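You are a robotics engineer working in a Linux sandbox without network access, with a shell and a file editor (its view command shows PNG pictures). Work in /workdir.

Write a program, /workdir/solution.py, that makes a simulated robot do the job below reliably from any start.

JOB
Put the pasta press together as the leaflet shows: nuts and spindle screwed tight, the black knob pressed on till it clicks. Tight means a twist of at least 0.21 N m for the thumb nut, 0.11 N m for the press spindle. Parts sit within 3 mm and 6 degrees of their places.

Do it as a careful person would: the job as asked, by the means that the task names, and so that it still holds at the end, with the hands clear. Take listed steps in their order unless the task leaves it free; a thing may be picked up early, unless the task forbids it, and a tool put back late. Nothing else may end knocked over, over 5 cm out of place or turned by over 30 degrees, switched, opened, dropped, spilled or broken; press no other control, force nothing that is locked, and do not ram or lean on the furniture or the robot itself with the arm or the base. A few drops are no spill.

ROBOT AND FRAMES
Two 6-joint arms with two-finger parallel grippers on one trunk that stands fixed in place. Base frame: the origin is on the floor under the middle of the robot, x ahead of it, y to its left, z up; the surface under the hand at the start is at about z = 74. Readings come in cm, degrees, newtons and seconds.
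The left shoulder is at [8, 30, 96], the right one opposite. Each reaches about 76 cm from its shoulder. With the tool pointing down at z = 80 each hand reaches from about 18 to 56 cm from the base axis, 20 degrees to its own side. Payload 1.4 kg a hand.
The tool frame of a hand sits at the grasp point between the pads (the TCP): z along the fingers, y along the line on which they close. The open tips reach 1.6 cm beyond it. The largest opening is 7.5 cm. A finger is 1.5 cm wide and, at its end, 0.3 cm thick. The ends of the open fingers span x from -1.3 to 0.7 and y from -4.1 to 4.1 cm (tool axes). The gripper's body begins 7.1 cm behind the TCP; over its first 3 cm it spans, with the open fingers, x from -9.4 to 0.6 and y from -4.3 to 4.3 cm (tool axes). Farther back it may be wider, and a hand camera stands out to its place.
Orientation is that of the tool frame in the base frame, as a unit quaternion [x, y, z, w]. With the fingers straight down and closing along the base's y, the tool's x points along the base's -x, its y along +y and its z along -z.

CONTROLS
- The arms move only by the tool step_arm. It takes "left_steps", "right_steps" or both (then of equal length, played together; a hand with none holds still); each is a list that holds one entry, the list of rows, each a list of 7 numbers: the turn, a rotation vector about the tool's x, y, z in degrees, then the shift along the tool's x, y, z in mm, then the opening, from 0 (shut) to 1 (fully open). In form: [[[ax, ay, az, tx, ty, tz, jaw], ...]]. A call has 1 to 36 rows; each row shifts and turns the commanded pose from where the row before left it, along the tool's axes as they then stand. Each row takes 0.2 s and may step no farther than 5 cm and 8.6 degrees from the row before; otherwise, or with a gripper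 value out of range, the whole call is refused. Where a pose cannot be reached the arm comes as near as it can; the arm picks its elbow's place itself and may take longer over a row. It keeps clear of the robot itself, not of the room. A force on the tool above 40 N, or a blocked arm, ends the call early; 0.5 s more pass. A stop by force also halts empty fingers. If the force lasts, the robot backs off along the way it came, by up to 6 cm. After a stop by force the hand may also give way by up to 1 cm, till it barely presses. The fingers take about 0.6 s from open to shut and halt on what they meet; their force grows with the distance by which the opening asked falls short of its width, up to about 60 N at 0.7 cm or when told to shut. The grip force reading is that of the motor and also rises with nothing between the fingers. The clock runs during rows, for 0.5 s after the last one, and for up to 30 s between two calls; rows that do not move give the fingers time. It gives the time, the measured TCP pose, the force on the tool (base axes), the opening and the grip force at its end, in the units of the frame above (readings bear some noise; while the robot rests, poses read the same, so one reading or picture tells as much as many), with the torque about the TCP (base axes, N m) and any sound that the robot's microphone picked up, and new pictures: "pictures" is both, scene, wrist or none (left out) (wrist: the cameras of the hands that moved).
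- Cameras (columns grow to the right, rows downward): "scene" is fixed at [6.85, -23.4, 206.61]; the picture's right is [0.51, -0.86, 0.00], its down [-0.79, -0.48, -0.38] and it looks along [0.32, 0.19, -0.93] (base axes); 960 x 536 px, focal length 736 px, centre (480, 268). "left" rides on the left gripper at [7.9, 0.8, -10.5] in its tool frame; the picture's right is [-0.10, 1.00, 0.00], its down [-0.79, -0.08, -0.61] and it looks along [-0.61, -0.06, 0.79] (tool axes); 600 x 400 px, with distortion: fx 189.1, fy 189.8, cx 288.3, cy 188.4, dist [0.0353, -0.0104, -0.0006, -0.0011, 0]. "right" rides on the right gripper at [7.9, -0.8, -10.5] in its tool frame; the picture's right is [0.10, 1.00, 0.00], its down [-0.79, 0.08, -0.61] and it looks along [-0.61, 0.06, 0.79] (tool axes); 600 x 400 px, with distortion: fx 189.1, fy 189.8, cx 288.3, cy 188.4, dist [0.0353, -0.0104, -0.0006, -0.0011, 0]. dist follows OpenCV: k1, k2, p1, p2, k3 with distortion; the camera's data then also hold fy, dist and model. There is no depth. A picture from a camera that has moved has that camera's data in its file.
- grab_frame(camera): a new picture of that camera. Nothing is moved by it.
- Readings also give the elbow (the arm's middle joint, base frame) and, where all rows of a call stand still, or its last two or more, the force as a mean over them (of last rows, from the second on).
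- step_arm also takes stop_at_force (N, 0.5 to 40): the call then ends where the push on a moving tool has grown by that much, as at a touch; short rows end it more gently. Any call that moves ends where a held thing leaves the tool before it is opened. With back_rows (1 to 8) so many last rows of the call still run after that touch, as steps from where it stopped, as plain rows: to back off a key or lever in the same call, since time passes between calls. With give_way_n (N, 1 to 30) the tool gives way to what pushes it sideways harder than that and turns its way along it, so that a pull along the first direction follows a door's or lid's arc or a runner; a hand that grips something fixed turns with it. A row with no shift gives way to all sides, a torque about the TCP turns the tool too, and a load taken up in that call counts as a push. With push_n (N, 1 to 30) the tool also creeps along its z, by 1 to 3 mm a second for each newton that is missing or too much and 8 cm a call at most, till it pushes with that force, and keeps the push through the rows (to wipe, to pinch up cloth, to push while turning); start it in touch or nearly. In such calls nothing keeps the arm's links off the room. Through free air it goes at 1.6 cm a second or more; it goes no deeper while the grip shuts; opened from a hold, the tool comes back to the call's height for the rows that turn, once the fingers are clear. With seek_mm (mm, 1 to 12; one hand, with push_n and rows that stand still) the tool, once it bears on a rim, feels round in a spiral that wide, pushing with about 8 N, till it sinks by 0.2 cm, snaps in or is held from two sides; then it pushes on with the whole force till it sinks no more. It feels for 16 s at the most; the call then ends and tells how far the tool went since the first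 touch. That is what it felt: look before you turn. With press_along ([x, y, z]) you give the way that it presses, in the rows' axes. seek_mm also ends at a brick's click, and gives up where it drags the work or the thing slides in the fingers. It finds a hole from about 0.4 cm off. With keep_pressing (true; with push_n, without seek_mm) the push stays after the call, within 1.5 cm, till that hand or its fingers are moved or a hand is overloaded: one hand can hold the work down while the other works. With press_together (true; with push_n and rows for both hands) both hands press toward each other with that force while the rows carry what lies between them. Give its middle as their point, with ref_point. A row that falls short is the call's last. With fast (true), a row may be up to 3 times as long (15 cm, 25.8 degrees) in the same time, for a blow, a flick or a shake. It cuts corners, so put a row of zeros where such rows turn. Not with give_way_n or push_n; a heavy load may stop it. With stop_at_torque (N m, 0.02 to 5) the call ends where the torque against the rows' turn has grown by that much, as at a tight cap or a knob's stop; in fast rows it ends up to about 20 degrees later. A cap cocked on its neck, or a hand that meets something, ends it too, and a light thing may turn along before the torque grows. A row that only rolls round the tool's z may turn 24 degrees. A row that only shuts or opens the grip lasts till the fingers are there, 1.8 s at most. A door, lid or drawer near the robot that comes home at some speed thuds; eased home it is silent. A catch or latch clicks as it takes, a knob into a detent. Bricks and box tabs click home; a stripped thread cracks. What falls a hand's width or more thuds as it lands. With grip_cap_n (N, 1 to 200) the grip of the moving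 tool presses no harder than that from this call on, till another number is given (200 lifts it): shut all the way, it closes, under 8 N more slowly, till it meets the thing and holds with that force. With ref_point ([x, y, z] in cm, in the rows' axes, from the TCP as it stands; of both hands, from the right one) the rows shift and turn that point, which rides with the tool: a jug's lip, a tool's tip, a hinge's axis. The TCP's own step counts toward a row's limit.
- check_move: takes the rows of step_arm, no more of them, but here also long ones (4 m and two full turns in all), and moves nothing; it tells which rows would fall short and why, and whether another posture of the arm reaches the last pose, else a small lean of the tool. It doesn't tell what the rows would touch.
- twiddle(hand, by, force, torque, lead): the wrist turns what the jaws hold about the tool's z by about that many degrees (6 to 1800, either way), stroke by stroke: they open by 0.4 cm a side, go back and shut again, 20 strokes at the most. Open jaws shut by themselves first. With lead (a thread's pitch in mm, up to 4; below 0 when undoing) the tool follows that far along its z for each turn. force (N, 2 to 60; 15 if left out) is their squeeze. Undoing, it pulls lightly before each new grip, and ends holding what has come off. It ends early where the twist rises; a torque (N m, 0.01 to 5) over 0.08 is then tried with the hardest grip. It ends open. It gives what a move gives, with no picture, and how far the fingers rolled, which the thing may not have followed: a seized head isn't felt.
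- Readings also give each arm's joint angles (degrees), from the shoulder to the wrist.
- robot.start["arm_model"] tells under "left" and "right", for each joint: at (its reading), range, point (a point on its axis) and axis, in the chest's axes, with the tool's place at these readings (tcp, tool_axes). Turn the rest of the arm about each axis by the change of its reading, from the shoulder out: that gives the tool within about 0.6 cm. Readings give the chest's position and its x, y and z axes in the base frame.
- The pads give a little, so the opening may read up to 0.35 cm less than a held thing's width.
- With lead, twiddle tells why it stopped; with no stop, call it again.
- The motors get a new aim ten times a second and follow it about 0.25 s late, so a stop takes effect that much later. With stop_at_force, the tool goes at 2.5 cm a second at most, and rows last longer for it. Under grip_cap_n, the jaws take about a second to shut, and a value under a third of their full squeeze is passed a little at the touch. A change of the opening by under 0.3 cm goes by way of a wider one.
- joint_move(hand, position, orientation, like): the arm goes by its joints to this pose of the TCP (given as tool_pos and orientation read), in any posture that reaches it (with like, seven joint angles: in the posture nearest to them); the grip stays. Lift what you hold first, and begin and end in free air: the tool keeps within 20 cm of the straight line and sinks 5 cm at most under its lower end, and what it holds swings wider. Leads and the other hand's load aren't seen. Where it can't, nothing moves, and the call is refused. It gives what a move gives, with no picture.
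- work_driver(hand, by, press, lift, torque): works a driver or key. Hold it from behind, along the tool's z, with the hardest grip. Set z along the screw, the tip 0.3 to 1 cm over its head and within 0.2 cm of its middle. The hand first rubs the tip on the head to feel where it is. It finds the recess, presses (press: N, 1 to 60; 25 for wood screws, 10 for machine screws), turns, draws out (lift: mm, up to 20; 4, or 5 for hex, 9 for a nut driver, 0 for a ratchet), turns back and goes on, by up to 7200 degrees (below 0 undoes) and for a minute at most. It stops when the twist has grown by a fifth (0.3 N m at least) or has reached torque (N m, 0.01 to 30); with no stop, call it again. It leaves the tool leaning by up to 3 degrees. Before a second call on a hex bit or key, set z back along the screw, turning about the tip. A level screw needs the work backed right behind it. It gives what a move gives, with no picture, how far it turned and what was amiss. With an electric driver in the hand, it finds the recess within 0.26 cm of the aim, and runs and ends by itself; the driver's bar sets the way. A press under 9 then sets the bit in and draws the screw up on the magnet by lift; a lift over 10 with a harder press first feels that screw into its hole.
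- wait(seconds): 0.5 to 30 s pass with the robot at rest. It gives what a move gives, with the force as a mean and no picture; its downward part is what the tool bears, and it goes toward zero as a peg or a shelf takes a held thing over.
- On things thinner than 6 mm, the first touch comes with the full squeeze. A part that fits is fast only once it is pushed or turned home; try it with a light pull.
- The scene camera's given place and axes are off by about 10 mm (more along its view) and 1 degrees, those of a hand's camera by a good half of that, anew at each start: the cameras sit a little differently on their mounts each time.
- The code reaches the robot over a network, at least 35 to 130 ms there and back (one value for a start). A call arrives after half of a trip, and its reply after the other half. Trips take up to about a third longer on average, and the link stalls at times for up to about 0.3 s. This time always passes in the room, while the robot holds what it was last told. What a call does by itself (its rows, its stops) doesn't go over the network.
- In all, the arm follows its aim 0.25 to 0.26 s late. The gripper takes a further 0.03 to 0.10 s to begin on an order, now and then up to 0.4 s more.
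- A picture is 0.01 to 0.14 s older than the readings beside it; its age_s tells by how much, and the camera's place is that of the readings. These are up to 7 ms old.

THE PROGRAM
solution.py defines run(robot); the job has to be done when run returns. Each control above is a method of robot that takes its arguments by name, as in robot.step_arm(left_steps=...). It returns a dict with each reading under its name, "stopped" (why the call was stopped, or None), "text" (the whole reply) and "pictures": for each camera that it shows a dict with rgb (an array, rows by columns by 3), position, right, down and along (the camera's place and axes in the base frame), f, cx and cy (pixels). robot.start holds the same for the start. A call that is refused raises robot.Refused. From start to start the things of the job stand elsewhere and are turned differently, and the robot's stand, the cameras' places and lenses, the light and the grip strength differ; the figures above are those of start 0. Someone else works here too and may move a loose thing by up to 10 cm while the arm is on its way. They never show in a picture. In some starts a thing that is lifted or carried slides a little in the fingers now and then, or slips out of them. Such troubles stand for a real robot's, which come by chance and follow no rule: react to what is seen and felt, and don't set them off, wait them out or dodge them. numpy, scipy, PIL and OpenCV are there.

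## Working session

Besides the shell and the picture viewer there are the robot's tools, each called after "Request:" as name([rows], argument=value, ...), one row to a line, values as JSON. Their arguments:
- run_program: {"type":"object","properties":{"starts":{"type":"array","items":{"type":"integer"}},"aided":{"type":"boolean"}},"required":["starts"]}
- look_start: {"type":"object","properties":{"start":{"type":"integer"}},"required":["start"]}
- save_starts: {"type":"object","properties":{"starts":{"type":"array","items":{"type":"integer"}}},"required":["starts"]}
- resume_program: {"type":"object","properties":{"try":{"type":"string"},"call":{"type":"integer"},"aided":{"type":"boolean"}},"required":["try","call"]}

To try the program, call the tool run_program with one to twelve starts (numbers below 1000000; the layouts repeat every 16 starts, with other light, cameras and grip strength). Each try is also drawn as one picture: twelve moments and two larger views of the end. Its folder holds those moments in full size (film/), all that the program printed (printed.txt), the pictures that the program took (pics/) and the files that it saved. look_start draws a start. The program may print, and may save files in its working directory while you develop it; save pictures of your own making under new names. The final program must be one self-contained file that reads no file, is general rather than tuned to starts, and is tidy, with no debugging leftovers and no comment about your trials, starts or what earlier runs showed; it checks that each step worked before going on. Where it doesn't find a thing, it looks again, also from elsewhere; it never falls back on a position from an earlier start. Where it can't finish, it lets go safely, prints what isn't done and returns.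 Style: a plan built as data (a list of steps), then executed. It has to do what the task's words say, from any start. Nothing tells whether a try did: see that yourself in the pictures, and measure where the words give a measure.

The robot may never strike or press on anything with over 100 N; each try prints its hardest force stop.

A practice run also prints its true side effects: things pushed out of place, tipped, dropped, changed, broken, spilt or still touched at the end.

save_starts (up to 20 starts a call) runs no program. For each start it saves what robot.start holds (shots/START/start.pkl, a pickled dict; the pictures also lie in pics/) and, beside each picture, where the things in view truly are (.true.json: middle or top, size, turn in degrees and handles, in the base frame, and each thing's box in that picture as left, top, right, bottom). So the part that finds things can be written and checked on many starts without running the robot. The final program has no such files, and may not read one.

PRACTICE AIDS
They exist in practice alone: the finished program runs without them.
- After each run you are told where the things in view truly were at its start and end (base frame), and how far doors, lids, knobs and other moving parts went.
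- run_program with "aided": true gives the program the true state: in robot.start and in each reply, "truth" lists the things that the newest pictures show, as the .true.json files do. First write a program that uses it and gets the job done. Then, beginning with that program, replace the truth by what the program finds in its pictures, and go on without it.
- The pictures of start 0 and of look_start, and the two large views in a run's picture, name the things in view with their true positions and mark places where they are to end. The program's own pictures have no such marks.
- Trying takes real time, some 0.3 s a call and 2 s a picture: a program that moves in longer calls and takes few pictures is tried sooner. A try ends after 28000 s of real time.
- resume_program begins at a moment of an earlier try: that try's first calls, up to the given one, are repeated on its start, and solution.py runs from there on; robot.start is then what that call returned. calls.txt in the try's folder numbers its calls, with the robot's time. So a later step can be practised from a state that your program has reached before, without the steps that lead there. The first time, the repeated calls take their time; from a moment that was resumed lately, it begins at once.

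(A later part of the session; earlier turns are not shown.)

```bash
cd /workdir && cat src/f_find.py src/g_plan.py
```

```text
from e_world import *  # build:drop

from collections import namedtuple

TILE, LEAST_SCORE = 8.0, 0.33
# What a part may lie on: its height, how far it reaches from the press's axis along x and y, and its paint.
Floor = namedtuple("Floor", "z reach paint")
TABLE, LEDGES = Floor(0.0, np.inf, ROOM), [Floor(1.35, (5.7, 9.2), GREEN), Floor(16.0, (2.0, 7.1), RED)]


def backdrop(world, view, floor):
    """Which pixels show neither the hand nor a known thing above a floor, and which look like that floor or the table."""
    picture, tool, eye = view.picture, view.camera @ inv(view.arm.camera.local), view.camera[:3, 3]
    bodies = [(thing.solids, thing.pose) for thing in world.known()] + [(PALM, tool)]
    bodies += [(FINGERS[side], tool @ frame(p=(0, side * view.reading[2] / 2, 0))) for side in (-1, 1)]
    grid = np.stack(np.meshgrid(*(np.arange(1.5, n, 4) for n in picture.size)), -1)
    rays = picture.rays(grid.reshape(-1, 2)) @ view.camera[:3, :3].T
    depth, _, owner = cast(bodies, eye, rays)
    free = (owner < 0) | (eye[2] + np.minimum(depth, 999) * rays[:, 2] < floor.z + 0.1)
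    free = cv2.resize(free.reshape(grid.shape[:2]).astype(np.float32), picture.size.tolist())
    return np.pad(free[2:-2, 2:-2], 2), picture.score[[ROOM, floor.paint]].max(0)


def square(half, step):
    line = np.arange(-half, half + step / 2, step)
    return np.stack(np.meshgrid(line, line, 0.0), -1).reshape(-1, 3)


def evidence(view, free, ground, kind, pose, shifts, width):
    """For a pose under each shift: how well the picture shows the outline, and what share of it is in sight."""
    picture, paint = view.picture, PAINT[kind]
    outline = Outline(picture, view.camera, [(SHAPES[kind], pose)], [0])
    if paint in SCORED:
        outline.keep(outline.inner == paint)
    if len(outline.body) < 12 or not picture.shows(outline.pixel, 7).all():
        return np.zeros((2, len(shifts)))
    outline.keep(slice(None, None, 1 + len(outline.body) // 90))
    pixels = picture.project(np.float32(outline.seen) + np.float32(shifts @ view.camera[:3, :3])[:, None])
    out = np.float32(width * outline.normal)
    if paint in SCORED:
        score = sample(picture.score[paint], pixels - out) - sample(picture.score[paint], pixels + out)
    else:
        jump, ripple = (np.abs(sample(picture.rgb, pixels + d) - sample(picture.rgb, pixels - d)) @ np.ones(3, np.float32)
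                        for d in (out, out[:, ::-1] * np.float32([1, -1])))
        within = pixels + np.float32(0.3 * (outline.pixel.mean(0) - outline.pixel))
        greyer = sample(picture.grey, within) * sample(free, within) * sample(picture.score[ROOM], pixels + out)
        score = np.maximum(jump - ripple, 0) / (jump + 25.0) + 0.4 * greyer
    alone = np.maximum(0.3 + 0.7 * sample(ground, pixels + 2 * out), outline.outer != ROOM)
    sight = sample(free, pixels - out)
    return np.array([(np.maximum(score, 0) * alone * sight).mean(1), sight.mean(1)])


def apart(found):
    """The best of each cluster among (score, pose), best first."""
    best = []
    for score, pose in sorted(found, key=lambda entry: -entry[0])[:200]:
        if all(np.linalg.norm(pose[:3, 3] - other[:3, 3]) > 2.0 for _, other in best):
            best.append((score, pose))
    return best


def sweep(world, view, free, ground, kind, rests, width, floor):
    """Slide a thing's outline over a floor, in each of its resting poses, as one view sees it."""
    picture, to_camera = view.picture, inv(view.camera)
    hint = picture.score[PAINT[kind]] if PAINT[kind] in SCORED else cv2.dilate(1 - picture.score[ROOM], np.ones((11, 11)))
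    hint = cv2.blur(hint * free, (7, 7))
    tiles = apply(world.trunk.pose, [(x, y, 0) for x in np.arange(20, 78, TILE) for y in np.arange(-52, 53, TILE)])
    for tile in tiles * [1, 1, 0] + floor.z * UP:
        grid = square(0.55 * TILE, 1.3 * width * max(apply(to_camera, tile)[2], 15.0) / picture.focal[0])
        grid = grid[(np.abs(tile + grid)[:, :2] < floor.reach).all(1)]
        for rest in rests if len(grid) else ():
            marks = apply(to_camera, tile + grid + apply(rest, MARK[kind]))
            pixels = picture.project(marks)
            likely = grid[(marks[:, 2] > 5) & (np.linalg.norm(marks, axis=1) < 55) & picture.shows(pixels, 6)
                          & (sample(hint, pixels[None])[0] > 0.25)]
            if len(likely):
                middle = likely.mean(0)
                score, sight = evidence(view, free, ground, kind, shifted(rest, tile + middle), likely - middle, width)
                score /= np.maximum(sight, 0.75)
                yield score.max(), shifted(rest, tile + likely[score.argmax()])


def scan(world, views, kind, rests, width=1.6, floor=TABLE):
    """Likely poses of a thing on a floor, scored by all the views together, best first."""
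    sights = [(view, *backdrop(world, view, floor)) for view in views]
    found, shifts = [], square(0.45, 0.15)
    for first in sights:
        for _, pose in apart(sweep(world, *first, kind, rests, width, floor))[:3]:
            score, sight = sum(evidence(*each, kind, pose, shifts, width) for each in sights)
            score /= sight + 0.5
            found.append((score.max(), shifted(pose, shifts[score.argmax()])))
    return apart(found)


def turned(rest, period, step):
    return [frame(turn("z", yaw)) @ rest for yaw in np.arange(-period / 2, period / 2, step)] or [rest]


def find_base(world, views):
    """Tie each arm to the press's base. Returns whether both have seen it."""
    base = world.things["base"]
    for hand in ("right", "left"):
        arm, found, base.known = world.arms[hand], [], False
        for view in views:
            if view.arm is arm and not arm.tied:
                world.recall(view)
                found += [(score, view, inv(view.camera) @ pose)
                          for score, pose in scan(world, [view], "base", turned(np.eye(4), 180, 10), 4.0)[:1]]
        base.known = True
        for _, view, seen in sorted(found, key=lambda entry: -entry[0]):
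            world.recall(view)
            if not world.arms[OTHER[hand]].tied:
                world.trunk.put(inv(view.camera @ seen) @ world.trunk.pose, (0.2, 0.2, 10), (8, 8, 0.5))
            arm.tied = world.fit(view, world.guess(view, base, seen), tries=3, need=base)
            if arm.tied:
                break
    return all(arm.tied for arm in world.arms.values())


def floors(thing):
    return [TABLE] + LEDGES * (thing.disturbed and thing.kind in ("nut", "knob"))


def find_thing(world, views, thing, rests):
    """Look for a thing, and take the first place that the views bear out. Where it was missed comes last."""
    thing.known = False
    found = apart((score * 0.75 ** sum(np.linalg.norm(pose[:3, 3] - place) < 2 for place in thing.missed_at), pose)
                  for floor in floors(thing) for score, pose in scan(world, views, thing.kind, rests, floor=floor)
                  if score > LEAST_SCORE and max(world.gap(thing, shifted(pose, up * UP)) for up in (0, 3)) > -0.6)
    for score, pose in found[:3]:
        thing.known = True
        thing.put_on_table(pose)
        for view in sorted(views, key=lambda v: np.linalg.norm(v.camera[:3, 3] - pose[:3, 3])) if thing.known else ():
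            world.recall(view)
            if world.fit(view, need=thing):
                thing.debug = (round(float(score), 2), [round(float(s), 2) for s, p in found if p is not pose][:2], view.support[thing])  # dev
                return True
        thing.known = False
    return False


def merit(world, views, thing):
    """How well the views would bear out a thing about where it is put; the world is left as it was."""
    return agreement(thing, *(world.settle(view, np.zeros(len(world.cov)), ())[2] for view in views))


def best_nearby(view, kind, pose):
    """Slide a part to where the picture is most like its paint inside the outline and least outside: that contrast, and the pose."""
    picture, paint, shifts = view.picture, PAINT[kind], square(0.4, 0.03) * RADIUS[kind]
    outline = Outline(picture, view.camera, [(SHAPES[kind], pose)], [0])
    outline.keep(outline.outer == ROOM)
    if len(outline.body) < 12:
        return 0.0, pose
    pixels = picture.project(np.float32(outline.seen) + np.float32(shifts @ view.camera[:3, :3])[:, None])
    like = picture.score[paint] if paint in SCORED else 2.3 * picture.steely
    contrast = sum(np.clip(sample(like, pixels - out) - sample(like, pixels + out), -1, 1).mean(1)
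                   for out in (2 * outline.normal, 4 * outline.normal))
    return contrast.max(), shifted(pose, shifts[contrast.argmax()])


def wrong_face(view, thing):
    """Whether a view shows another face than the pose says. Only the die's top has holes, and only the yoke's has brass."""
    picture, middle = view.picture, MIDDLE[thing.kind]
    facing = unit(apply(inv(thing.pose), view.camera[:3, 3]) - middle)[2]
    if thing.kind not in ("die", "yoke") or abs(facing) < 0.3:
        return False
    pixels = picture.project(apply(inv(view.camera) @ thing.pose, square(1.2, 0.1) + 2 * middle * (facing > 0))).reshape(25, 25, 2)
    shade = np.log(sample(picture.rgb, pixels).sum(2) + 24)
    holes = (shade - cv2.GaussianBlur(shade, (0, 0), 2.5)).std() > 0.04
    brass = sample(picture.score[BRASS], pixels).mean() > 0.12
    thing.debug = (facing, (shade - cv2.GaussianBlur(shade, (0, 0), 2.5)).std(), sample(picture.score[BRASS], pixels).mean())  # dev
    return (holes if thing.kind == "die" else brass) != (facing > 0)


def merit_at_rest(world, view, thing, pose):
    thing.put_on_table(pose)
    return merit(world, [view], thing) - 0.3 * wrong_face(view, thing)


def find_among(world, views, thing, poses):
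    """Take the pose, among some, that the views bear out best, if they bear out any."""
    thing.known, merits = True, []
    for pose in poses:
        thing.put(pose, 2.5, 0.2)
        merits.append(merit(world, views, thing))
    note("  among", np.round(merits, 2))  # dev
    thing.put(poses[np.argmax(merits)], 2.5, 0.2)
    for view in views:
        world.fit(view)
    supports = [view.support for view in views]
    thing.known = agreement(thing, *supports) > 0.5 or max(agreement(thing, support) for support in supports) > 0.65


def find_slid(world, view, thing):
    """Whether a hand's own view fits its load much better elsewhere between the pads. If so, that is taken."""
    share, cov = agreement(thing, view.support), world.cov.copy()
    if share > 0.8 or not view.in_sight(thing):
        return False
    thing.loosen_in_hand(6.0, 0.4)
    if world.fit(view, tries=3, need=thing, least=max(share + 0.18, 0.5)):
        note("  SLID", round(float(share), 2), round(float(agreement(thing, view.support)), 2))  # dev
        return True
    world.cov = cov
    return False
from f_find import *  # build:drop
from functools import cache
from scipy.spatial.distance import cdist

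JOINT_LEVER = np.array([0.9, 0.9, 0.7, 0.45, 0.3, 0.2])
ESCAPES = [UP] + [turn("z", yaw) @ [0.85, 0.0, 0.5] for yaw in range(0, 360, 45)]
LIMB_RADIUS = 4.0
BALL = unit(np.array([(x, y, z) for x in (-1, 0, 1) for y in (-1, 0, 1) for z in (-1, 0, 1)], float))


class Trouble(Exception):
    """A step did not work out."""


def hand_solids(opening):
    return PALM + BOOM + [Hull([(x, side * (opening / 2 + y), z) for z, near, far, thick in JAW_LEVELS[k:k + 2]
                                for x in (near, far) for y in (0, thick)], HIDDEN)
                          for k in range(len(JAW_LEVELS) - 1) for side in (-1, 1)]


def joint_margin(q):
    """Degrees left to the nearest joint limit; a nearly straight elbow counts as one."""
    return -np.inf if q is None else min((q - JOINT_RANGE[:, 0]).min(), (JOINT_RANGE[:, 1] - q).min(), q[2] - 26.0)


def pinch_pose(point, heading, lean):
    return tool_pose(point, heading, lean) @ frame(p=-PINCH)


class Space:
    """The room that one hand has, with what it holds, among the things and the other hand."""

    def __init__(self, world, arm, opening, without=(), other_poses=None):
        other = world.arms[OTHER[arm.hand]]
        things = [thing for thing in world.known() if thing not in without]
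        self.arm, self.solids = arm, hand_solids(opening)
        self.load = [(thing.kind, thing.local) for thing in things if thing.parent is arm.tool]
        own = np.vstack([solid.corners for solid in self.solids])
        self.corners = np.vstack([own] + [apply(local, SKIN[kind]) for kind, local in self.load])
        self.behind_tips = own[own[:, 2] < 0]
        self.points = np.vstack([np.zeros((0, 3))] + [apply(thing.pose, SKIN[thing.kind]) for thing in things
                                                      if thing.parent is not arm.tool])
        self.walls = [(thing.solids[0], inv(thing.pose)) for thing in things if thing.kind == "leaflet"]
        poses, cloud = [other.tool.pose] if other_poses is None else other_poses, skin(hand_solids(7.5), 2.0)
        self.rival = np.vstack([np.zeros((0, 3))] + [apply(pose, cloud) for pose in poses]
                               + [point + LIMB_RADIUS * BALL for pose in poses for point in other.limbs(pose)])

    def clearance(self, pose, enough=3.0):
        """The narrowest gap, in cm, with the tool at this pose."""
        corners, limbs = apply(pose, self.corners), self.arm.limbs(pose)
        gap = min(enough, corners[:, 2].min() + 0.9, apply(pose, self.behind_tips)[:, 2].min() - 0.5, limbs[:, 2].min() - LIMB_RADIUS)
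        gap = min(gap, self.arm.gap_to_trunk(pose))
        for wall, T in self.walls:
            gap = min(gap, wall.distance(apply(T, corners)).min(), wall.distance(apply(T, limbs)).min() - LIMB_RADIUS)
        for cloud, berth in ((self.points, 0.0), (self.rival, 2.0)):
            gap = min(gap, cdist(limbs, cloud).min(initial=np.inf) - LIMB_RADIUS - berth)
            for solids, local in [(self.solids, np.eye(4))] + [(SHAPES[kind], local) for kind, local in self.load]:
                points = apply(inv(pose @ local), cloud)
                reach = (points * points).sum(1)
                for solid in solids:
                    near = reach - 2 * points @ solid.centre < (solid.radius + max(gap, 0) + berth) ** 2 - solid.centre @ solid.centre
                    if near.any():
                        gap = min(gap, solid.distance(points[near]).min() - berth)
        return gap

    def easiest(self, goals, rise, failed=()):
        """Among tool poses, the one with most room and reach, and unlike those that failed: its cost, and that pose."""
        arm, best = self.arm, (np.inf, None)
        for goal in goals:
            poses = [shifted(goal, up * UP) for up in (0, rise / 2, rise)]
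            margin = min(joint_margin(arm.joints_for(pose)) for pose in poses)
            if margin > 2 and (gap := min(map(self.clearance, poses))) > -0.28:
                askew = abs(wrap(heading_of(goal) - arm.bearing(goal[:3, 3]))) / 200 + abs(goal[2, 1])
                alike = sum(np.exp(-np.sum(untwist(inv(pose) @ goal) ** 2 / variances(25, 2))) for pose in failed)
                best = min(best, ((0.7 / (gap + 0.3) + 10 / margin + askew) * 1.5 ** alike, goal), key=lambda option: option[0])
        return best

    def free_spot(self):
        """A place on the table, away from all things and so near the arm that the hand can lean either way."""
        handy = apply(self.arm.parent.pose, (37, -24 * SIDE[self.arm.hand], TABLE_Z)) * [1, 1, 0]
        shifts = square(14, 2) * [0.35, 1, 0]
        room = cdist(handy + shifts, self.points * [1, 1, 0]).min(1)
        return handy + shifts[np.argmax(np.minimum(room, 12) - 0.2 * np.linalg.norm(shifts, axis=1))]

    def escape(self, pose):
        """Poses that lead from a tight place upward into the open, always towards more room."""
        way = [pose]
        while len(way) < 9 and self.clearance(way[-1]) < 2.3:
            steps = [shifted(way[-1], step) for step in ESCAPES]
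            steps = [step for step in steps if joint_margin(self.arm.joints_for(step)) > 1]
            room = [self.clearance(step) + 0.3 * (step[2, 3] - way[-1][2, 3]) for step in steps]
            if max(room, default=-np.inf) < self.clearance(way[-1]):
                break
            way.append(steps[np.argmax(room)])
        return way

    def route(self, goal):
        """Stretches of joint waypoints to a pose, each with its pace: out of the present place, across and in."""
        arm = self.arm
        out, into = self.escape(arm.tool.pose), self.escape(goal)
        tight = [(pose[:3, 3], self.clearance(pose)) for pose in (out[-1], into[-1])]

        def clear(way, berth):
            for a, b in zip(way, way[1:]):
                line = np.linspace(a, b, 2 + int(np.abs(b - a) @ JOINT_LEVER / (berth + 0.5)))[1:]
                for q in line[np.argsort(np.arange(1, len(line) + 1) * 0.618 % 1)]:
                    pose = arm.pose_at(q)
                    need = min([berth] + [gap - 0.3 + 0.08 * berth * np.linalg.norm(pose[:3, 3] - p) for p, gap in tight])
                    if self.clearance(pose, need) < need:
                        return False
            return True

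        def legs(pose):
            home, back, front = unit(np.array([arm.root() - pose[:3, 3], pose[:3, 0], -arm.parent.pose[:3, 0]]) * [1, 1, 0])
            for up in (0, 3, 6, 10, 14, 19):
                for aside in (0, 4 * home, 9 * home, 15 * home, 4 * back, 9 * back, 8 * front):
                    way = [arm.joints_for(shifted(pose, part * (up * UP + aside))) for part in (0, 0.25, 0.5, 0.75, 1)]
                    if way[0] is not None and min(map(joint_margin, way)) >= min(1, joint_margin(way[0])):
                        yield way

        exits, entries = list(legs(out[-1])) or [[arm.joints]], list(legs(into[-1]))
        pairs = sorted(((i, j) for i in range(len(exits)) for j in range(len(entries))), key=lambda pair: np.linalg.norm(
            np.diff(exits[pair[0]] + entries[pair[1]][::-1], axis=0) * JOINT_LEVER, axis=1).sum())
        for berth in (2.5, 1.4, 0.7):
            open_exit, open_entry = (cache(lambda k, ways=ways: clear(ways[k], berth)) for ways in (exits, entries))
            for i, j in pairs:
                if open_exit(i) and open_entry(j) and clear([exits[i][-1], entries[j][-1]], berth):
                    return [([arm.joints_for(pose) for pose in out[1:]], 0.8), (exits[i] + entries[j][::-1], berth + 0.3),
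                            ([arm.joints_for(pose) for pose in into[-2::-1]], 0.8)]
        raise Trouble(f"the {arm.hand} hand has no clear way")


def viewpoint(world, space, picture, targets, eyes, hiding=()):
    """The tool pose that best shows the target points, among eyes given as (place, merit)."""
    arm, options = space.arm, []
    bodies = [(thing.solids, thing.pose) for thing in world.known()] + list(hiding)
    for eye, merit in eyes:
        distance = np.linalg.norm(targets - eye, axis=1)
        unhidden = cast(bodies, eye, unit(targets - eye))[0] > distance - 4.0
        for heading in arm.bearing(eye) + np.arange(-90, 91, 15):
            for lean in range(-15, 76, 15):
                pose = tool_pose(eye, heading, lean) @ frame(p=-arm.camera.local[:3, 3])
                seen = apply(inv(pose @ arm.camera.local), targets)
                shown = unhidden & (seen[:, 2] > 0) & picture.shows(picture.project(seen), 25)
                if shown.mean() > 0.4 and joint_margin(arm.joints_for(pose)) > 8:
                    shown &= np.isinf(cast([(space.solids, pose)], eye, unit(targets - eye))[0])
                    options.append((merit + 2 * shown.mean() + unit(seen)[:, 2].mean(), pose))
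    for _, pose in sorted(options, key=lambda option: -option[0]):
        if space.clearance(pose) >= 2.5:
            return pose
    raise Trouble(f"the {arm.hand} hand has no place to look from")
```

```bash
cd /workdir && cat src/h_hands.py src/i_eyes.py
```

```text
from g_plan import *  # build:drop
import re
from contextlib import suppress
from itertools import islice

FULL_OPENING, NEARLY_SHUT = 7.5, 0.2
MOST_ROWS = 36
STIFFNESS = np.array([80.0, 80.0, 80.0, 10.0, 10.0, 10.0])
FRICTION = np.array([0.22, 0.65, 0.33, 0.3, 0.28, 0.27])
QUIVER = FRICTION * [2.2, 1.6, -2.2, -2.4, 2.4, 2.4]
RUN_UP = np.array([0.3, 0.4, 0.4, 0.6, 0.6, 0.6])


class Hands:
    """Moves the soft arms to true poses, and feeds every reading and picture to the world."""

    def __init__(self, robot, world):
        self.robot, self.world, self.views, self.gripped, self.heard = robot, world, {}, {}, ""
        self.drag = {hand: [0.08] for hand in SIDE}
        self.take(robot.start)
        self.jaw = {hand: arm.opening for hand, arm in world.arms.items()}
        self.command = {hand: arm.read for hand, arm in world.arms.items()}
        self.accepted = dict(self.command)
        for hand, arm in world.arms.items():
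            arm.camera.local = inv(arm.read) @ Picture(robot.start["pictures"][hand]).given
            self.views[hand] = View(arm, robot.start["pictures"][hand])

    def take(self, reply):
        self.reply = reply
        for hand, arm in self.world.arms.items():
            read = frame(Rotation.from_quat(reply[hand + "_orientation"]).as_matrix(), reply[hand + "_tool_pos"])
            arm.follow(read, np.delete(reply[hand + "_joint angles"], 2), reply[hand + "_opening"])
        return reply

    def rows(self, hand, aim):
        """The rows that take the commanded pose to an aim, rounded as the robot rounds them."""
        step = untwist(inv(self.command[hand]) @ aim)
        count = 1 + int(max(np.linalg.norm(step[3:]) / 4.5, np.degrees(np.linalg.norm(step[:3])) / 8.0))
        for left in range(count, 0, -1):
            step = untwist(inv(self.command[hand]) @ aim) / left
            degrees, mm = np.degrees(step[:3]).round(2), (10 * step[3:]).round(1)
            self.command[hand] = self.command[hand] @ twist(np.r_[np.radians(degrees), mm / 10])
            yield [*degrees.tolist(), *mm.tolist(), float(np.clip(self.jaw[hand] / FULL_OPENING, 0, 1))]

    def play(self, hand, aims, **options):
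        """Command one pose after the other. Returns why the arm stopped early, if it did."""
        rows = (row for aim in aims for row in self.rows(hand, aim))
        while batch := list(islice(rows, MOST_ROWS)):
            if stopped := self.send({hand: batch}, **options):
                return stopped
        return None

    def send(self, rows, **options):
        """One call of the robot, with rows for one hand or both. Returns why it ended early, if it did."""
        try:
            reply = self.take(self.robot.step_arm(**{hand + "_steps": [rows[hand]] for hand in rows}, **options))
        except self.robot.Refused as refusal:
            self.command = dict(self.accepted)
            raise Trouble(f"a move was refused: {refusal}") from refusal
        self.heard += " ".join(re.findall("heard: .*", reply["text"]))
        stopped = reply["stopped"] or ("a pose was out of reach" if "out of reach" in reply["text"] else None)
        if stopped:
            self.command.update({hand: self.world.arms[hand].read for hand in (SIDE if reply["stopped"] else rows)})
        self.accepted = dict(self.command)
        for hand, arm in self.world.arms.items():
            for thing in self.world.held(hand):
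                if arm.opening < 0.4 * self.gripped[hand]:
                    thing.put(thing.pose, 0, 0)
                    thing.known = False
                    raise Trouble(f"the {thing.kind} slipped out of the fingers")
        if "leant on" in reply["text"]:
            raise Trouble("an arm touched something")
        return stopped

    def hold(self, hand, thing):
        arm = self.world.arms[hand]
        thing.put(thing.pose, 2.0, 0.15, arm.tool)
        thing.known, self.gripped[hand] = True, arm.opening

    def set_jaw(self, hand, opening, **options):
        self.jaw[hand] = opening
        self.play(hand, [self.command[hand]] * 2, **options)

    def snap(self, *hands):
        self.send({hand: list(self.rows(hand, self.command[hand])) for hand in hands}, pictures="wrist")
        self.views.update({hand: View(self.world.arms[hand], self.reply["pictures"][hand]) for hand in hands})
        return [self.views[hand] for hand in hands]

    def aim(self, hand, joints, push=0.0):
        """The command under which the arm rests at these joint angles, bears its load and pushes down with it."""
        tool, points, axes = forward(hand, joints)
        middle, lift = PINCH, -push
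        for thing in self.world.held(hand):
            middle, lift = apply(thing.local, MARK[thing.kind] * UP / 2), WEIGHT[thing.kind] - push
        torque = (np.cross((apply(tool, middle) - points) / 100, lift * UP) * axes).sum(1)
        return forward(hand, joints + np.degrees(torque / STIFFNESS))[0]

    def follow(self, hand, waypoints, pace=3.0, push=0.0, quiver=0.0, **options):
        """Run through joint waypoints at about `pace` cm a row. Friction is met by leading each joint, or by a quiver."""
        corners = np.array([self.world.arms[hand].joints_now()] + list(waypoints))
        fine = np.vstack([corners[:1]] + [np.linspace(a, b, 2 + int(np.abs(b - a).max() / 3))[1:] for a, b in zip(corners, corners[1:])])
        poses = [forward(hand, q)[0] for q in fine]
        steps = np.array([untwist(inv(a) @ b) for a, b in zip(poses, poses[1:])])
        cost = np.maximum(np.linalg.norm(steps[:, 3:], axis=1) / pace, np.degrees(np.linalg.norm(steps[:, :3], axis=1)) / min(6.0, 8 * pace))
        clock = np.r_[0, np.cumsum(cost + 1e-9)]
        times = np.linspace(0, clock[-1], 2 + int(clock[-1]))
        path = np.column_stack([np.interp(times, clock, column) for column in fine.T])
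        drags = [np.zeros(6)]
        for change in np.diff(path, axis=0):
            drags.append(np.clip(drags[-1] + change / 0.15, -1, 1))
        led = path[1:] + FRICTION * drags[1:] * (1 - 0.6 * quiver)
        if quiver:
            led = [q + quiver * (-1) ** k * QUIVER for k, q in enumerate([*led, led[-1], led[-1]])] + [led[-1]]
        return self.play(hand, [self.aim(hand, q, push) for q in led], **options)

    def reach(self, hand, pose):
        joints = self.world.arms[hand].joints_for(pose)
        if joint_margin(joints) < -8:
            raise Trouble(f"the {hand} hand does not reach")
        return joints

    def glide(self, hand, *poses, pace=1.0, **options):
        """Move in straight lines through true poses."""
        waypoints = []
        for a, b in zip((self.world.arms[hand].tool.pose,) + poses, poses):
            step = untwist(inv(a) @ b)
            count = 1 + int(np.linalg.norm(step * [10, 10, 10, 1, 1, 1]))
            waypoints += [self.reach(hand, a @ twist(step * (k + 1) / count)) for k in range(count)]
        return self.follow(hand, waypoints, pace, **options)

    def learn_miss(self, hand, joints, scatter):
        """Allow from now on for how far the tool came to rest off its goal, unless that is its usual scatter."""
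        miss = untwist(inv(forward(hand, joints)[0]) @ self.world.arms[hand].read)
        note("    settle miss", scatter, forward(hand, joints)[0][:3, :3] @ miss[3:] * 10, np.degrees(miss[:3]))  # dev
        size = np.linalg.norm(miss[3:])
        self.command[hand] = self.accepted[hand] = self.command[hand] @ twist(miss * size / (size + scatter))

    def sink_to(self, hand, pose):
        """Come down slowly to a pose in free air, each joint from the side that it keeps when the tool sinks on."""
        goal, near, far = (self.reach(hand, shifted(pose, up * UP)) for up in (0, 0.6, 1.1))
        if not self.follow(hand, [far + np.where(far > goal + 0.02, RUN_UP, -RUN_UP), near, goal], pace=0.18):
            self.learn_miss(hand, goal, scatter=0.15)

    def travel(self, hand, goal):
        """Go to a pose by a clear way. Empty fingers close no further till they are out in the open."""
        arm, jaw = self.world.arms[hand], self.jaw[hand]
        widest = max(arm.opening, jaw)
        for stretch, (waypoints, pace) in enumerate(Space(self.world, arm, widest).route(goal)):
            self.jaw[hand] = widest if stretch == 0 and not self.world.held(hand) else jaw
            if waypoints and (stopped := self.follow(hand, waypoints, pace)):
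                raise Trouble(f"the {hand} hand was stopped on its way: {stopped}")
        self.learn_miss(hand, self.reach(hand, goal), scatter=1.0)
from h_hands import *  # build:drop

# Places for the left hand, mirrored for the right one: position, heading and lean.
LOOKOUTS = [((32, 23, 96), -12, 0), ((44, 17, 95.5), -15, 18), ((44, 28, 95), 5, 15)]
FURTHER_LOOKOUTS = [((55, 26, 96), -30, 25), ((50, 38, 95), 10, 15), ((35, 36, 95), 10, 0), ((34, 15, 96), -35, 3)]
REST = ((36, 30, 96), 0, 15)
# Parts whose two ends look alike from above, and the angle to their axis at which they can be told apart.
SECOND_LOOK = {"die": 0, "nut": 90, "knob": 90}


def station(hand, position, heading, lean):
    x, y, z = position
    return tool_pose((x, -SIDE[hand] * y - 3, z), -SIDE[hand] * heading, lean)


def rests(thing, step=12.0, propped=False):
    """The poses in which a part may be met on the table. One that has been disturbed may have fallen over."""
    kind, period = thing.kind, TURN_PERIOD.get(thing.kind, 0)
    poses = turned(frame(p=STAND_FLOOR * UP * (kind == "spindle")), period, 8)
    for tilt in FALLEN_TILTS[kind] * thing.disturbed + (PROPPED_TILTS if propped else []):
        if tilt == 180:
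            poses += turned(resting(kind, 0, tilt), period, 8)
        else:
            poses += [resting(kind, towards, tilt, spin) for towards in np.arange(0, 360, step) for spin in {0, period / 2}]
    return poses


def likely_rests(world, view, thing):
    """The poses that a fallen part may have about where it was found, those first whose colours suit a view."""
    middle, near_things = apply(thing.pose, MIDDLE[thing.kind]), world.gap(thing, thing.pose) < 0.8
    found = [best_nearby(view, thing.kind, shifted(rest, [*middle[:2], floor.z])) for floor in floors(thing)
             if -1 < middle[2] - floor.z < 8 and (np.abs(middle[:2]) < floor.reach).all()
             for rest in rests(thing, 28 / RADIUS[thing.kind], near_things and floor is TABLE and PAINT[thing.kind] in SCORED)]
    poses = (pose for _, pose in sorted(found, key=lambda entry: -entry[0]) if world.gap(thing, pose, world.loose()) > -0.55)
    return list(islice(poses, 50 if PAINT[thing.kind] in SCORED else 1)) or [thing.pose]


class Eyes:
    """Finds the things with the hands' cameras and keeps track of them."""

    def __init__(self, hands):
        self.hands, self.world = hands, hands.world

    def survey(self, shift):
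        """Find the base, the leaflet and the parts, from high above them all."""
        world, hands = self.world, self.hands
        views = list(hands.views.values())
        for lookout in LOOKOUTS:
            for hand in SIDE:
                hands.follow(hand, [inverse(hand, shifted(station(hand, *lookout), shift))])
                hands.jaw[hand] = max(hands.jaw[hand] - 3.5, NEARLY_SHUT)
            views += hands.snap(*SIDE)
        found = find_base(world, views[:2] + views[4:6]) or find_base(world, views)
        hands.take(hands.reply)
        if not found:
            raise Trouble("the base of the press is not in sight")
        self.refit(views)
        found = scan(world, views[2:], "leaflet's foot", turned(np.eye(4), 60, 3), 2.0)
        if not found or found[0][0] < 0.22:
            raise Trouble("the leaflet is not in sight")
        world.things["leaflet"].known = True
        world.things["leaflet"].put(found[0][1], 0, 0)
        self.find_missing(views)

    def refit(self, views):
        for view in views:
            self.world.recall(view)
            self.world.fit(view)
        self.hands.take(self.hands.reply)

    def missing(self):
        return [thing for thing in self.world.loose() if not thing.known]

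    def find_missing(self, views):
        things, stand = self.world.things, self.world.things["stand"]
        for thing in self.missing():
            if find_thing(self.world, views, thing, rests(thing)) and thing.kind == "spindle" and not (thing.disturbed and stand.known):
                stand.known = True
                stand.put(frame(p=thing.pose[:3, 3] * [1, 1, 0]), (0, 0, 10), (0.2, 0.2, 0))
            note("  find", thing.kind, thing.known, thing.pose[:3, 3], thing.pose[:3, 2], getattr(thing, "debug", ""))  # dev
        left, right = things["left nut"], things["right nut"]
        if right.known and not left.mounted and (not left.known or left.pose[1, 3] < right.pose[1, 3]):
            things.update({"left nut": right, "right nut": left})
        self.refit(views)

    def search(self):
        """Go over the table for the parts whose places are not known, from more and more sides."""
        views, fallen = [], [thing for thing in self.missing() if thing.disturbed]
        for lookouts in (LOOKOUTS, FURTHER_LOOKOUTS):
            if not self.missing():
                break
            for hand in SIDE:
                self.park(hand)
                self.hands.jaw[hand] = NEARLY_SHUT
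            for lookout in lookouts:
                for hand in SIDE:
                    with suppress(Trouble):
                        self.hands.travel(hand, shifted(self.world.trunk.pose @ station(hand, *lookout), self.world.random.uniform(-1, 1, 3)))
                views += self.look(*SIDE)
            self.find_missing(views)
        for thing in self.missing():
            thing.disturbed = True
        for thing in fallen:
            if thing.known:
                self.examine(thing)

    def examine(self, thing):
        """Tell from close by how a fallen part lies: from above along which line, from lower down which end is which."""
        world, poses, merits, across = self.world, [], 0.0, np.zeros(3)
        for slants in [(25, 40, 55)] + [(62, 70)] * (thing.kind in SECOND_LOOK):
            hand = self.inspect(apply(thing.pose, SKIN[thing.kind][::5]), slants, across)
            thing.known = False
            view, = self.look(hand)
            thing.known, poses = True, poses or likely_rests(world, view, thing)
            merits += np.array([merit_at_rest(world, view, thing, pose) for pose in poses])
            note("  merits", [(round(float(merits[k]), 2), round(np.degrees(np.arccos(np.clip(poses[k][2, 2], -1, 1))))) for k in np.argsort(-merits)[:12]])  # dev
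            thing.put_on_table(poses[merits.argmax()], doubt=1.0 if len(poses) > 1 else 0.3)
            if world.gap(thing, thing.pose) < 0.5:
                thing.loosen(5, 0.1, about=frame(p=MIDDLE[thing.kind]))
            thing.known = world.fit(view, need=thing, least=0.45)
            if not thing.known:
                break
            across = turn("z", 90 - SECOND_LOOK.get(thing.kind, 0)) @ thing.pose[:3, 2] * [1, 1, 0]
        note("  examined", thing.known, thing.pose[:3, 3], thing.pose[:3, 2], view.support[thing])  # dev
        dev_look(self, [view])  # dev

    def look(self, *hands, tries=1):
        """Take new pictures and learn from them."""
        for thing in self.world.known():
            if thing.parent is not None:
                thing.loosen_in_hand(1.2, 0.06)
            elif thing.kind in WEIGHT:
                thing.loosen_on_table(0.5, 0.02 if thing.mounted else 0.04)
        views = self.hands.snap(*hands)
        for view in views:
            self.world.fit(view, tries=tries)
            if any(find_slid(self.world, view, thing) for thing in self.world.held(view.arm.hand)):
                tries = 5
        dev_look(self, views)  # dev
        return views

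    def check_around(self, hand, thing):
        """See that a part and its neighbours still are where they were."""
        view, = self.look(hand)
        for other in self.world.loose():
            if other.known and np.linalg.norm(other.pose[:3, 3] - thing.pose[:3, 3]) < 25:
                share = agreement(other, view.support)
                other.known = share > 0.45 if other is thing else share > 0.25 or not view.in_sight(other)
                if not other.known:
                    other.missed_at.append(other.pose[:3, 3])
                    raise Trouble(f"the {other.kind} is not seen where it was")

    def observe(self, hand, middle, kind, work):
        """Place a hand to watch, from the side, what the other one does at a point in the given poses."""
        corners = box(*zip(SKIN[kind].min(0) - 1, SKIN[kind].max(0) + 1), ROOM).corners
        targets = np.vstack([middle + corners, [(0, 0, 6), (-5, -8, 1), (-5, 8, 1)]])
        eyes = [(middle + turn("z", a) @ [-r, 0, up], abs(np.sin(np.radians(a - heading_of(work[0])))) - r / 15)
                for a in SIDE[hand] * np.arange(0, 91, 15) for r, up in ((17, 7), (21, 8), (25, 9), (29, 9), (34, 9))]
        self.hands.jaw[hand] = NEARLY_SHUT
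        space = Space(self.world, self.world.arms[hand], 0, other_poses=work + [self.world.arms[OTHER[hand]].tool.pose])
        self.hands.travel(hand, viewpoint(self.world, space, self.hands.views[hand].picture, targets, eyes))

    def inspect(self, points, slants=(22, 28, 35), across=(0, 0, 0)):
        """Place the nearer hand to look down on some points, at a right angle to a line if one is given. Returns that hand."""
        point, least = points.mean(0), 12 + np.ptp(points, axis=0).max() / 2
        arm = min(self.world.arms.values(), key=lambda arm: np.linalg.norm(arm.root() - point))
        sides = [(turn("z", arm.bearing(point) + aside) @ turn("y", -slant) @ UP, slant / 20 + abs(aside) / 100)
                 for aside in range(-100, 101, 20) for slant in slants]
        eyes = [(point + distance * side, -cost - 3 * abs(side @ across)) for side, cost in sides for distance in (least, least + 3)]
        self.park(OTHER[arm.hand])
        self.hands.jaw[arm.hand] = NEARLY_SHUT
        picture = self.hands.views[arm.hand].picture
        self.hands.travel(arm.hand, viewpoint(self.world, Space(self.world, arm, 0), picture, points, eyes))
        return arm.hand

    def park(self, hand):
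        rest = self.world.trunk.pose @ station(hand, *REST)
        if np.linalg.norm(rest[:3, 3] - self.world.arms[hand].tool.pose[:3, 3]) > 2:
            self.hands.travel(hand, rest)
```

```bash
cd /workdir && sed -n 1,330p src/j_tasks.py
```

```text
from i_eyes import *  # build:drop

# Where a part is pinched above its foot, its width there, and the height that the fingers have to pass.
Grip = namedtuple("Grip", "height width top")
GRIPS = {"die": Grip(1.8, 4.6, 2.0), "barrel": Grip(7.3, 5.6, 8.5), "piston": Grip(3.6, 2.2, 4.2),
         "yoke": Grip(1.25, 3.6, 2.2), "nut": Grip(1.25, 3.0, 1.6), "spindle": Grip(6.6, 2.8, 8.0),
         "wheel": Grip(2.1, 2.9, 2.3), "knob": Grip(1.25, 2.2, 2.1)}
# How a part is moved: by which hand, its lean against the part, and the tool poses that take it and let it go.
Way = namedtuple("Way", "cost hand lean pinch place direct")
# How far a threaded part is turned at a time, at what pace, and the growth of the twist that ends it.
Swing = namedtuple("Swing", "degrees pace stop")


class Task:
    """The work of one step. `do` raises Trouble where something fails, and may then be called again."""

    def __init__(self, eyes, step):
        self.eyes, self.hands, self.world = eyes, eyes.hands, eyes.world
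        self.part, self.spec, self.hand = step.part, step.spec, None

    @property
    def thing(self):
        return self.world.things[self.part]

    @property
    def grip(self):
        return GRIPS[self.thing.kind]

    @property
    def arm(self):
        return self.world.arms[self.hand]

    @property
    def height(self):
        return self.thing.pose[2, 3]

    def spot(self, z):
        return np.array([0.0, self.spec.y, z])

    def glide(self, *poses, **options):
        return self.hands.glide(self.hand, *poses, **options)

    def look(self, **options):
        return self.eyes.look(self.hand, OTHER[self.hand], **options)

    def distance_to(self, pose):
        return np.linalg.norm(pose[:3, 3] - self.arm.tool.pose[:3, 3])

    def settle(self, pose, within):
        """Whether the tool rests near enough to a pose; if not, it comes down to it anew."""
        near = self.distance_to(pose) < within
        if not near:
            note("  resettle", self.arm.tool.pose[:3, 3] - pose[:3, 3])  # dev
            self.hands.sink_to(self.hand, pose)
        return near

    def shut(self):
        """Shut the fingers and see that the part is between them."""
        self.hands.set_jaw(self.hand, 0.0)
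        if not -0.55 < self.arm.opening - self.grip.width < 0.3:
            note("  opening", self.arm.opening)  # dev
            self.hands.set_jaw(self.hand, self.grip.width + 1.2)
            raise Trouble(f"the fingers missed the {self.part}")

    def twist_felt(self):
        """The torque with which the part resists a clockwise turn about its axis, in N m."""
        force, torque = (self.hands.reply[self.hand + name] for name in ("_contact_force", "_ft_torque"))
        return torque[2] + np.cross((self.arm.tool.pose[:3, 3] - self.spot(0)) / 100, force)[2]

    def abandon(self):
        """Leave nothing in the fingers."""


class Survey(Task):
    shift = np.zeros(3)

    def do(self):
        shift, self.shift = self.shift, self.world.random.uniform((-4, -3, 0), (2, 3, 4))
        self.eyes.survey(shift)


class StandClear(Task):
    def do(self):
        for hand in SIDE:
            if self.world.arms[hand].tied:
                self.eyes.park(hand)


class SetDown(Task):
    """Picks a part up and lowers it into its place."""
    TIP, FROM_ABOVE, MOST_TILT, MOST_OFFSET, SLACK = 0, (False, True), 4.5, 0.27, 0.25
    way, origin, as_taken, heading, offset, arrived, tried = None, None, None, 0.0, np.zeros(3), False, ()

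    def do(self):
        if self.thing.parent is None:
            self.arrived |= self.over_its_place()
            if self.arrived and self.rests_in_place():
                return
            self.eyes.search()
            if not self.thing.known:
                raise Trouble(f"the {self.part} is nowhere in sight")
            self.pick()
        if not self.way.direct:
            self.put_down(self.way.place)
            self.eyes.examine(self.thing)
            raise Trouble(f"the {self.part} lay so that it had to be turned first")
        self.carry()
        for _ in range(3):
            self.steer(self.spec.entry + 0.5)
            if self.enter(0.65):
                break
            self.draw_out()
            self.thing.loosen_in_hand(3.0, 0.25)
            self.look(tries=4)
        else:
            raise Trouble(f"the {self.part} does not go in")
        self.lower()
        self.release()
        if not self.rests_in_place():
            raise Trouble(f"the {self.part} does not rest in its place")

    def placing_headings(self, bearing):
        return [0] if self.spec.stop < POST_TOP - 6 else bearing + np.arange(-70, 71, 10)

    def over_its_place(self):
        return np.linalg.norm((self.thing.pose[:3, 3] - self.spot(0))[:2]) < 1.5 and self.height > 3

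    def upright(self):
        return self.thing.pose[2, 2] > 0.8

    def upside_down(self):
        return self.thing.pose[2, 2] < -0.8

    def overhang(self, tool):
        """How far the part stands above the pinch of a tool pose."""
        return apply(self.thing.pose, SKIN[self.thing.kind])[:, 2].max() - apply(tool, PINCH)[2]

    def gape(self):
        return min(self.grip.width + (0.9 if self.over_its_place() else 2.0), FULL_OPENING)

    def holds(self, lean):
        """Tool poses, in the part's frame, that pinch it and lean by so much against its axis."""
        height = self.grip.top - self.grip.height if self.upside_down() else self.grip.height
        return [pinch_pose(height * UP, heading, lean) for heading in range(0, 360, 5)]

    def pinches(self, pose, lean):
        """Those of the holds that come from above where the part has this pose."""
        return [pinch for pinch in pose @ self.holds(lean) if pinch[2, 2] < 0 and abs(pinch[2, 1]) < 0.6]

    def direct_ways(self, wide, narrow):
        """The ways in which a hand, opened wide to take and narrow to let go, can bring the part into its place."""
        spec, there = self.spec, self.spot(self.spec.stop + self.grip.height)
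        headings = self.placing_headings(wide.arm.bearing(there))
        for lean in range(15, 56, 5) if self.upright() else range(55, 91, 5):
            cost, place = narrow.easiest([pinch_pose(there, heading, lean + self.TIP) for heading in headings], spec.entry - spec.stop + 2.5)
            if place is not None:
                more, pinch = wide.easiest(self.pinches(self.thing.pose, lean), 4, self.tried)
                yield Way(cost + more + lean / 40, wide.arm.hand, lean, pinch, place, direct=True)

    def halfway_rests(self):
        """The tilts, each with a spin, at which the part can be laid down to be taken anew."""
        return [(tilt, 0) for tilt in [0, 10] * (self.thing.kind != "spindle") + [90, 100] * (not self.upright())]

    def turning_ways(self, wide, narrow):
        """The ways in which a hand can lay the part down in the open: upright, or else on its side and crosswise."""
        spot = wide.free_spot()
        rests = [(tilt, shifted(resting(self.thing.kind, wide.arm.bearing(spot) + aside, tilt, spin), spot))
                 for tilt, spin in self.halfway_rests() for aside in (-80, 80)]
        for lean in range(-135, 136, 5):
            cost, pinch = wide.easiest(self.pinches(self.thing.pose, lean), 4, self.tried)
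            for tilt, rest in rests if pinch is not None else ():
                more, place = narrow.easiest(self.pinches(rest, lean), 4)
                yield Way(cost + more + tilt / 10, wide.arm.hand, lean, pinch, place, direct=False)

    def choose_way(self):
        """The nearer hand takes the part unless that is hard. A part caught over its place is taken as it was left."""
        thing, best = self.thing, Way(np.inf, *[None] * 5)
        if self.way is not None and self.over_its_place():
            return self.way._replace(pinch=pinch_pose(apply(thing.pose, self.grip.height * UP), self.heading, self.way.lean + self.TIP))
        nearer = "left" if thing.pose[1, 3] > 0 else "right"
        for ways in (self.direct_ways, self.turning_ways):
            for hand in (nearer, OTHER[nearer]):
                if best.cost > 5:
                    spaces = (Space(self.world, self.world.arms[hand], opening, [thing], []) for opening in (self.gape(), self.grip.width + 0.6))
                    best = min([best, *ways(*spaces)], key=lambda way: way.cost)
            if best.hand is not None:
                note("  grip", best.cost, best.hand, best.lean, heading_of(best.pinch), heading_of(best.place), best.direct, best.pinch[2, :3], best.place[2, :3])  # dev
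                return best
        thing.known = False
        raise Trouble(f"no hand has room to take the {self.part}")

    def pick(self):
        hands, thing, grip = self.hands, self.thing, self.grip
        self.way = self.choose_way()
        self.hand, self.heading, self.tried = self.way.hand, heading_of(self.way.place), (*self.tried, self.way.pinch)
        pinch = inv(thing.pose) @ self.way.pinch
        above = grip.top - grip.height if self.upright() else self.overhang(self.way.pinch)

        def aim(up):
            return shifted(thing.pose @ pinch, up * UP)

        def expect(up, within):
            note("    settle expect", within, self.distance_to(aim(up)))  # dev
            if self.distance_to(aim(up)) > within:
                thing.known = False
                raise Trouble(f"the fingers do not get down to the {self.part}")

        self.eyes.park(OTHER[self.hand])
        hands.jaw[self.hand] = self.gape()
        hands.travel(self.hand, aim(above + 3.5))
        for up in (above + 1.6, 0):
            self.eyes.check_around(self.hand, thing)
            self.glide(aim(up), pace=0.4)
            expect(up, within=1.2)
        for _ in range(2):
            self.eyes.look(self.hand)
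            if self.settle(aim(0), within=0.16):
                break
        note("  pick error", untwist(inv(aim(0)) @ self.arm.tool.pose) * [57, 57, 57, 10, 10, 10])  # dev
        expect(0, within=0.5)
        thing.known, thing.disturbed = False, True
        self.shut()
        hands.hold(self.hand, thing)
        self.origin, self.as_taken, self.arrived = self.arm.tool.pose, thing.local, False
        self.glide(shifted(self.origin, (4.5 if thing.kind == "spindle" else 3) * UP), pace=0.6)
        self.eyes.look(self.hand)

    def attitude(self, turned_by):
        """The tool's axes when it holds the part upright."""
        level = turn("z", self.heading + turned_by) @ DOWN
        axis = level @ self.thing.local[:3, 2]
        return rot(unit(np.cross(axis, UP)) * np.arccos(np.clip(axis[2], -1, 1))) @ level

    def carrying_pose(self, z, turned_by=0.0):
        """The tool pose that holds the part over its place, with its foot at this height."""
        R = self.attitude(turned_by)
        return frame(R, self.spot(z) + self.offset - R @ self.thing.local[:3, 3])

    def work_poses(self):
        return [self.carrying_pose(z) for z in (self.spec.stop, self.spec.entry + 3)]

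    def draw_out(self):
        if self.over_its_place() and self.height < self.spec.entry + 1:
            self.glide(shifted(self.arm.tool.pose, (self.spec.entry + 1.5 - self.height) * UP), pace=0.3, quiver=0.4)

    def carry(self):
        self.draw_out()
        self.offset = np.zeros(3)
        self.eyes.observe(OTHER[self.hand], self.spot(self.spec.entry), self.thing.kind, self.work_poses())
        self.hands.travel(self.hand, self.carrying_pose(self.spec.entry + 1.7))

    def steer(self, z):
        """Bring the part to a height over its place, watched by both hands' cameras."""

        def there(within):
            miss = self.spot(z) - self.thing.pose[:3, 3]
            return np.linalg.norm(miss[:2]) < within and abs(miss[2]) < 0.3

        for within in (0.06, 0.06, 0.08, 0.1, 0.12):
            self.look()
            if there(within):
                return
            for _ in range(3):
                self.hands.sink_to(self.hand, self.carrying_pose(z))
                if there(0.05):
                    break

    def enter(self, depth):
        """Lower the part till it has entered its place; where it meets a rim, feel round for the opening."""
        inside, rim = (self.carrying_pose(self.spec.entry - d) for d in (depth, 0))
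        spiral = [shifted(rim, turn("z", a) @ [0.08 + a / 3600, 0, 0]) for a in range(0, 1081, 45)]

        def entered():
            note("  enter", self.thing.pose[:3, 3], self.hands.reply[self.hand + "_contact_force"])  # dev
            return self.height < self.spec.entry - depth / 2

        self.glide(inside, pace=0.18)
        if not entered():
            self.glide(inside, pace=0.18, push=1.0, quiver=0.4)
        if not entered():
            self.glide(shifted(rim, 0.2 * UP), rim, pace=0.18)
            self.glide(*spiral, rim, inside, pace=0.12, push=3.0, quiver=0.5)
        self.look()
        return entered() and np.linalg.norm((self.spot(0) - self.thing.pose[:3, 3])[:2]) < 0.45

    def trim(self):
        """Lean the command against the part's offset from the axis."""
        self.offset = np.clip(self.offset + 0.5 * (self.spot(0) - self.thing.pose[:3, 3]) * [1, 1, 0], -0.4, 0.4)

    def lower(self):
        for push in (0, 2, 4, 6):
            self.glide(self.carrying_pose(self.spec.stop), pace=0.25, push=push, quiver=0.4 + push / 15)
            self.look()
            if self.height < self.spec.stop + self.SLACK:
                return
            self.trim()
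            self.glide(self.carrying_pose(self.height + 0.2), pace=0.25, quiver=0.4)
        raise Trouble(f"the {self.part} sticks on its way down")

    def release(self, way_out=3 * UP):
        self.glide(self.arm.tool.pose, push=WEIGHT[self.thing.kind], quiver=0.4)
        self.thing.put(self.thing.pose, 2.0, 0.15)
        self.hands.set_jaw(self.hand, self.arm.opening + 0.9)
        self.glide(shifted(self.arm.tool.pose, way_out))

    def rests_in_place(self):
        """Whether the cameras show the part on its seat. If it is caught higher up, that is where it is known to be."""
        thing, spec = self.thing, self.spec
        seat = frame(turn("z", heading_of(thing.pose)), self.spot(spec.seat))
        guesses = [shifted(seat, up * UP) for up in np.arange(0, spec.entry - spec.seat + 0.6, 0.6)] + [thing.pose]
        for from_above in self.FROM_ABOVE:
            if from_above:
                self.eyes.inspect(self.spot(spec.seat + self.grip.top) + square(1, 1))
            thing.known = True
            thing.put(seat, 2.0, 0.15)
            if self.seen_seated(self.look(), guesses):
                thing.put(frame(turn("z", heading_of(thing.pose)), [*thing.pose[:2, 3], spec.seat]), (0, 0, 0.5), (0.03, 0.03, 0))
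                thing.mounted = True
                return True
        return False

    def seen_seated(self, views, guesses):
        find_among(self.world, views, self.thing, guesses)
        pose = self.thing.pose
        note("  seen", self.thing.known, pose[:3, 3], np.degrees(pose[:2, 2]))  # dev
        return (self.thing.known and pose[2, 2] > np.cos(np.radians(self.MOST_TILT))
                and np.linalg.norm(pose[:3, 3] - self.spot(self.spec.seat)) < self.MOST_OFFSET)

    def way_out(self, tool):
        return max(self.overhang(tool) + 1.5, 3) * UP
```

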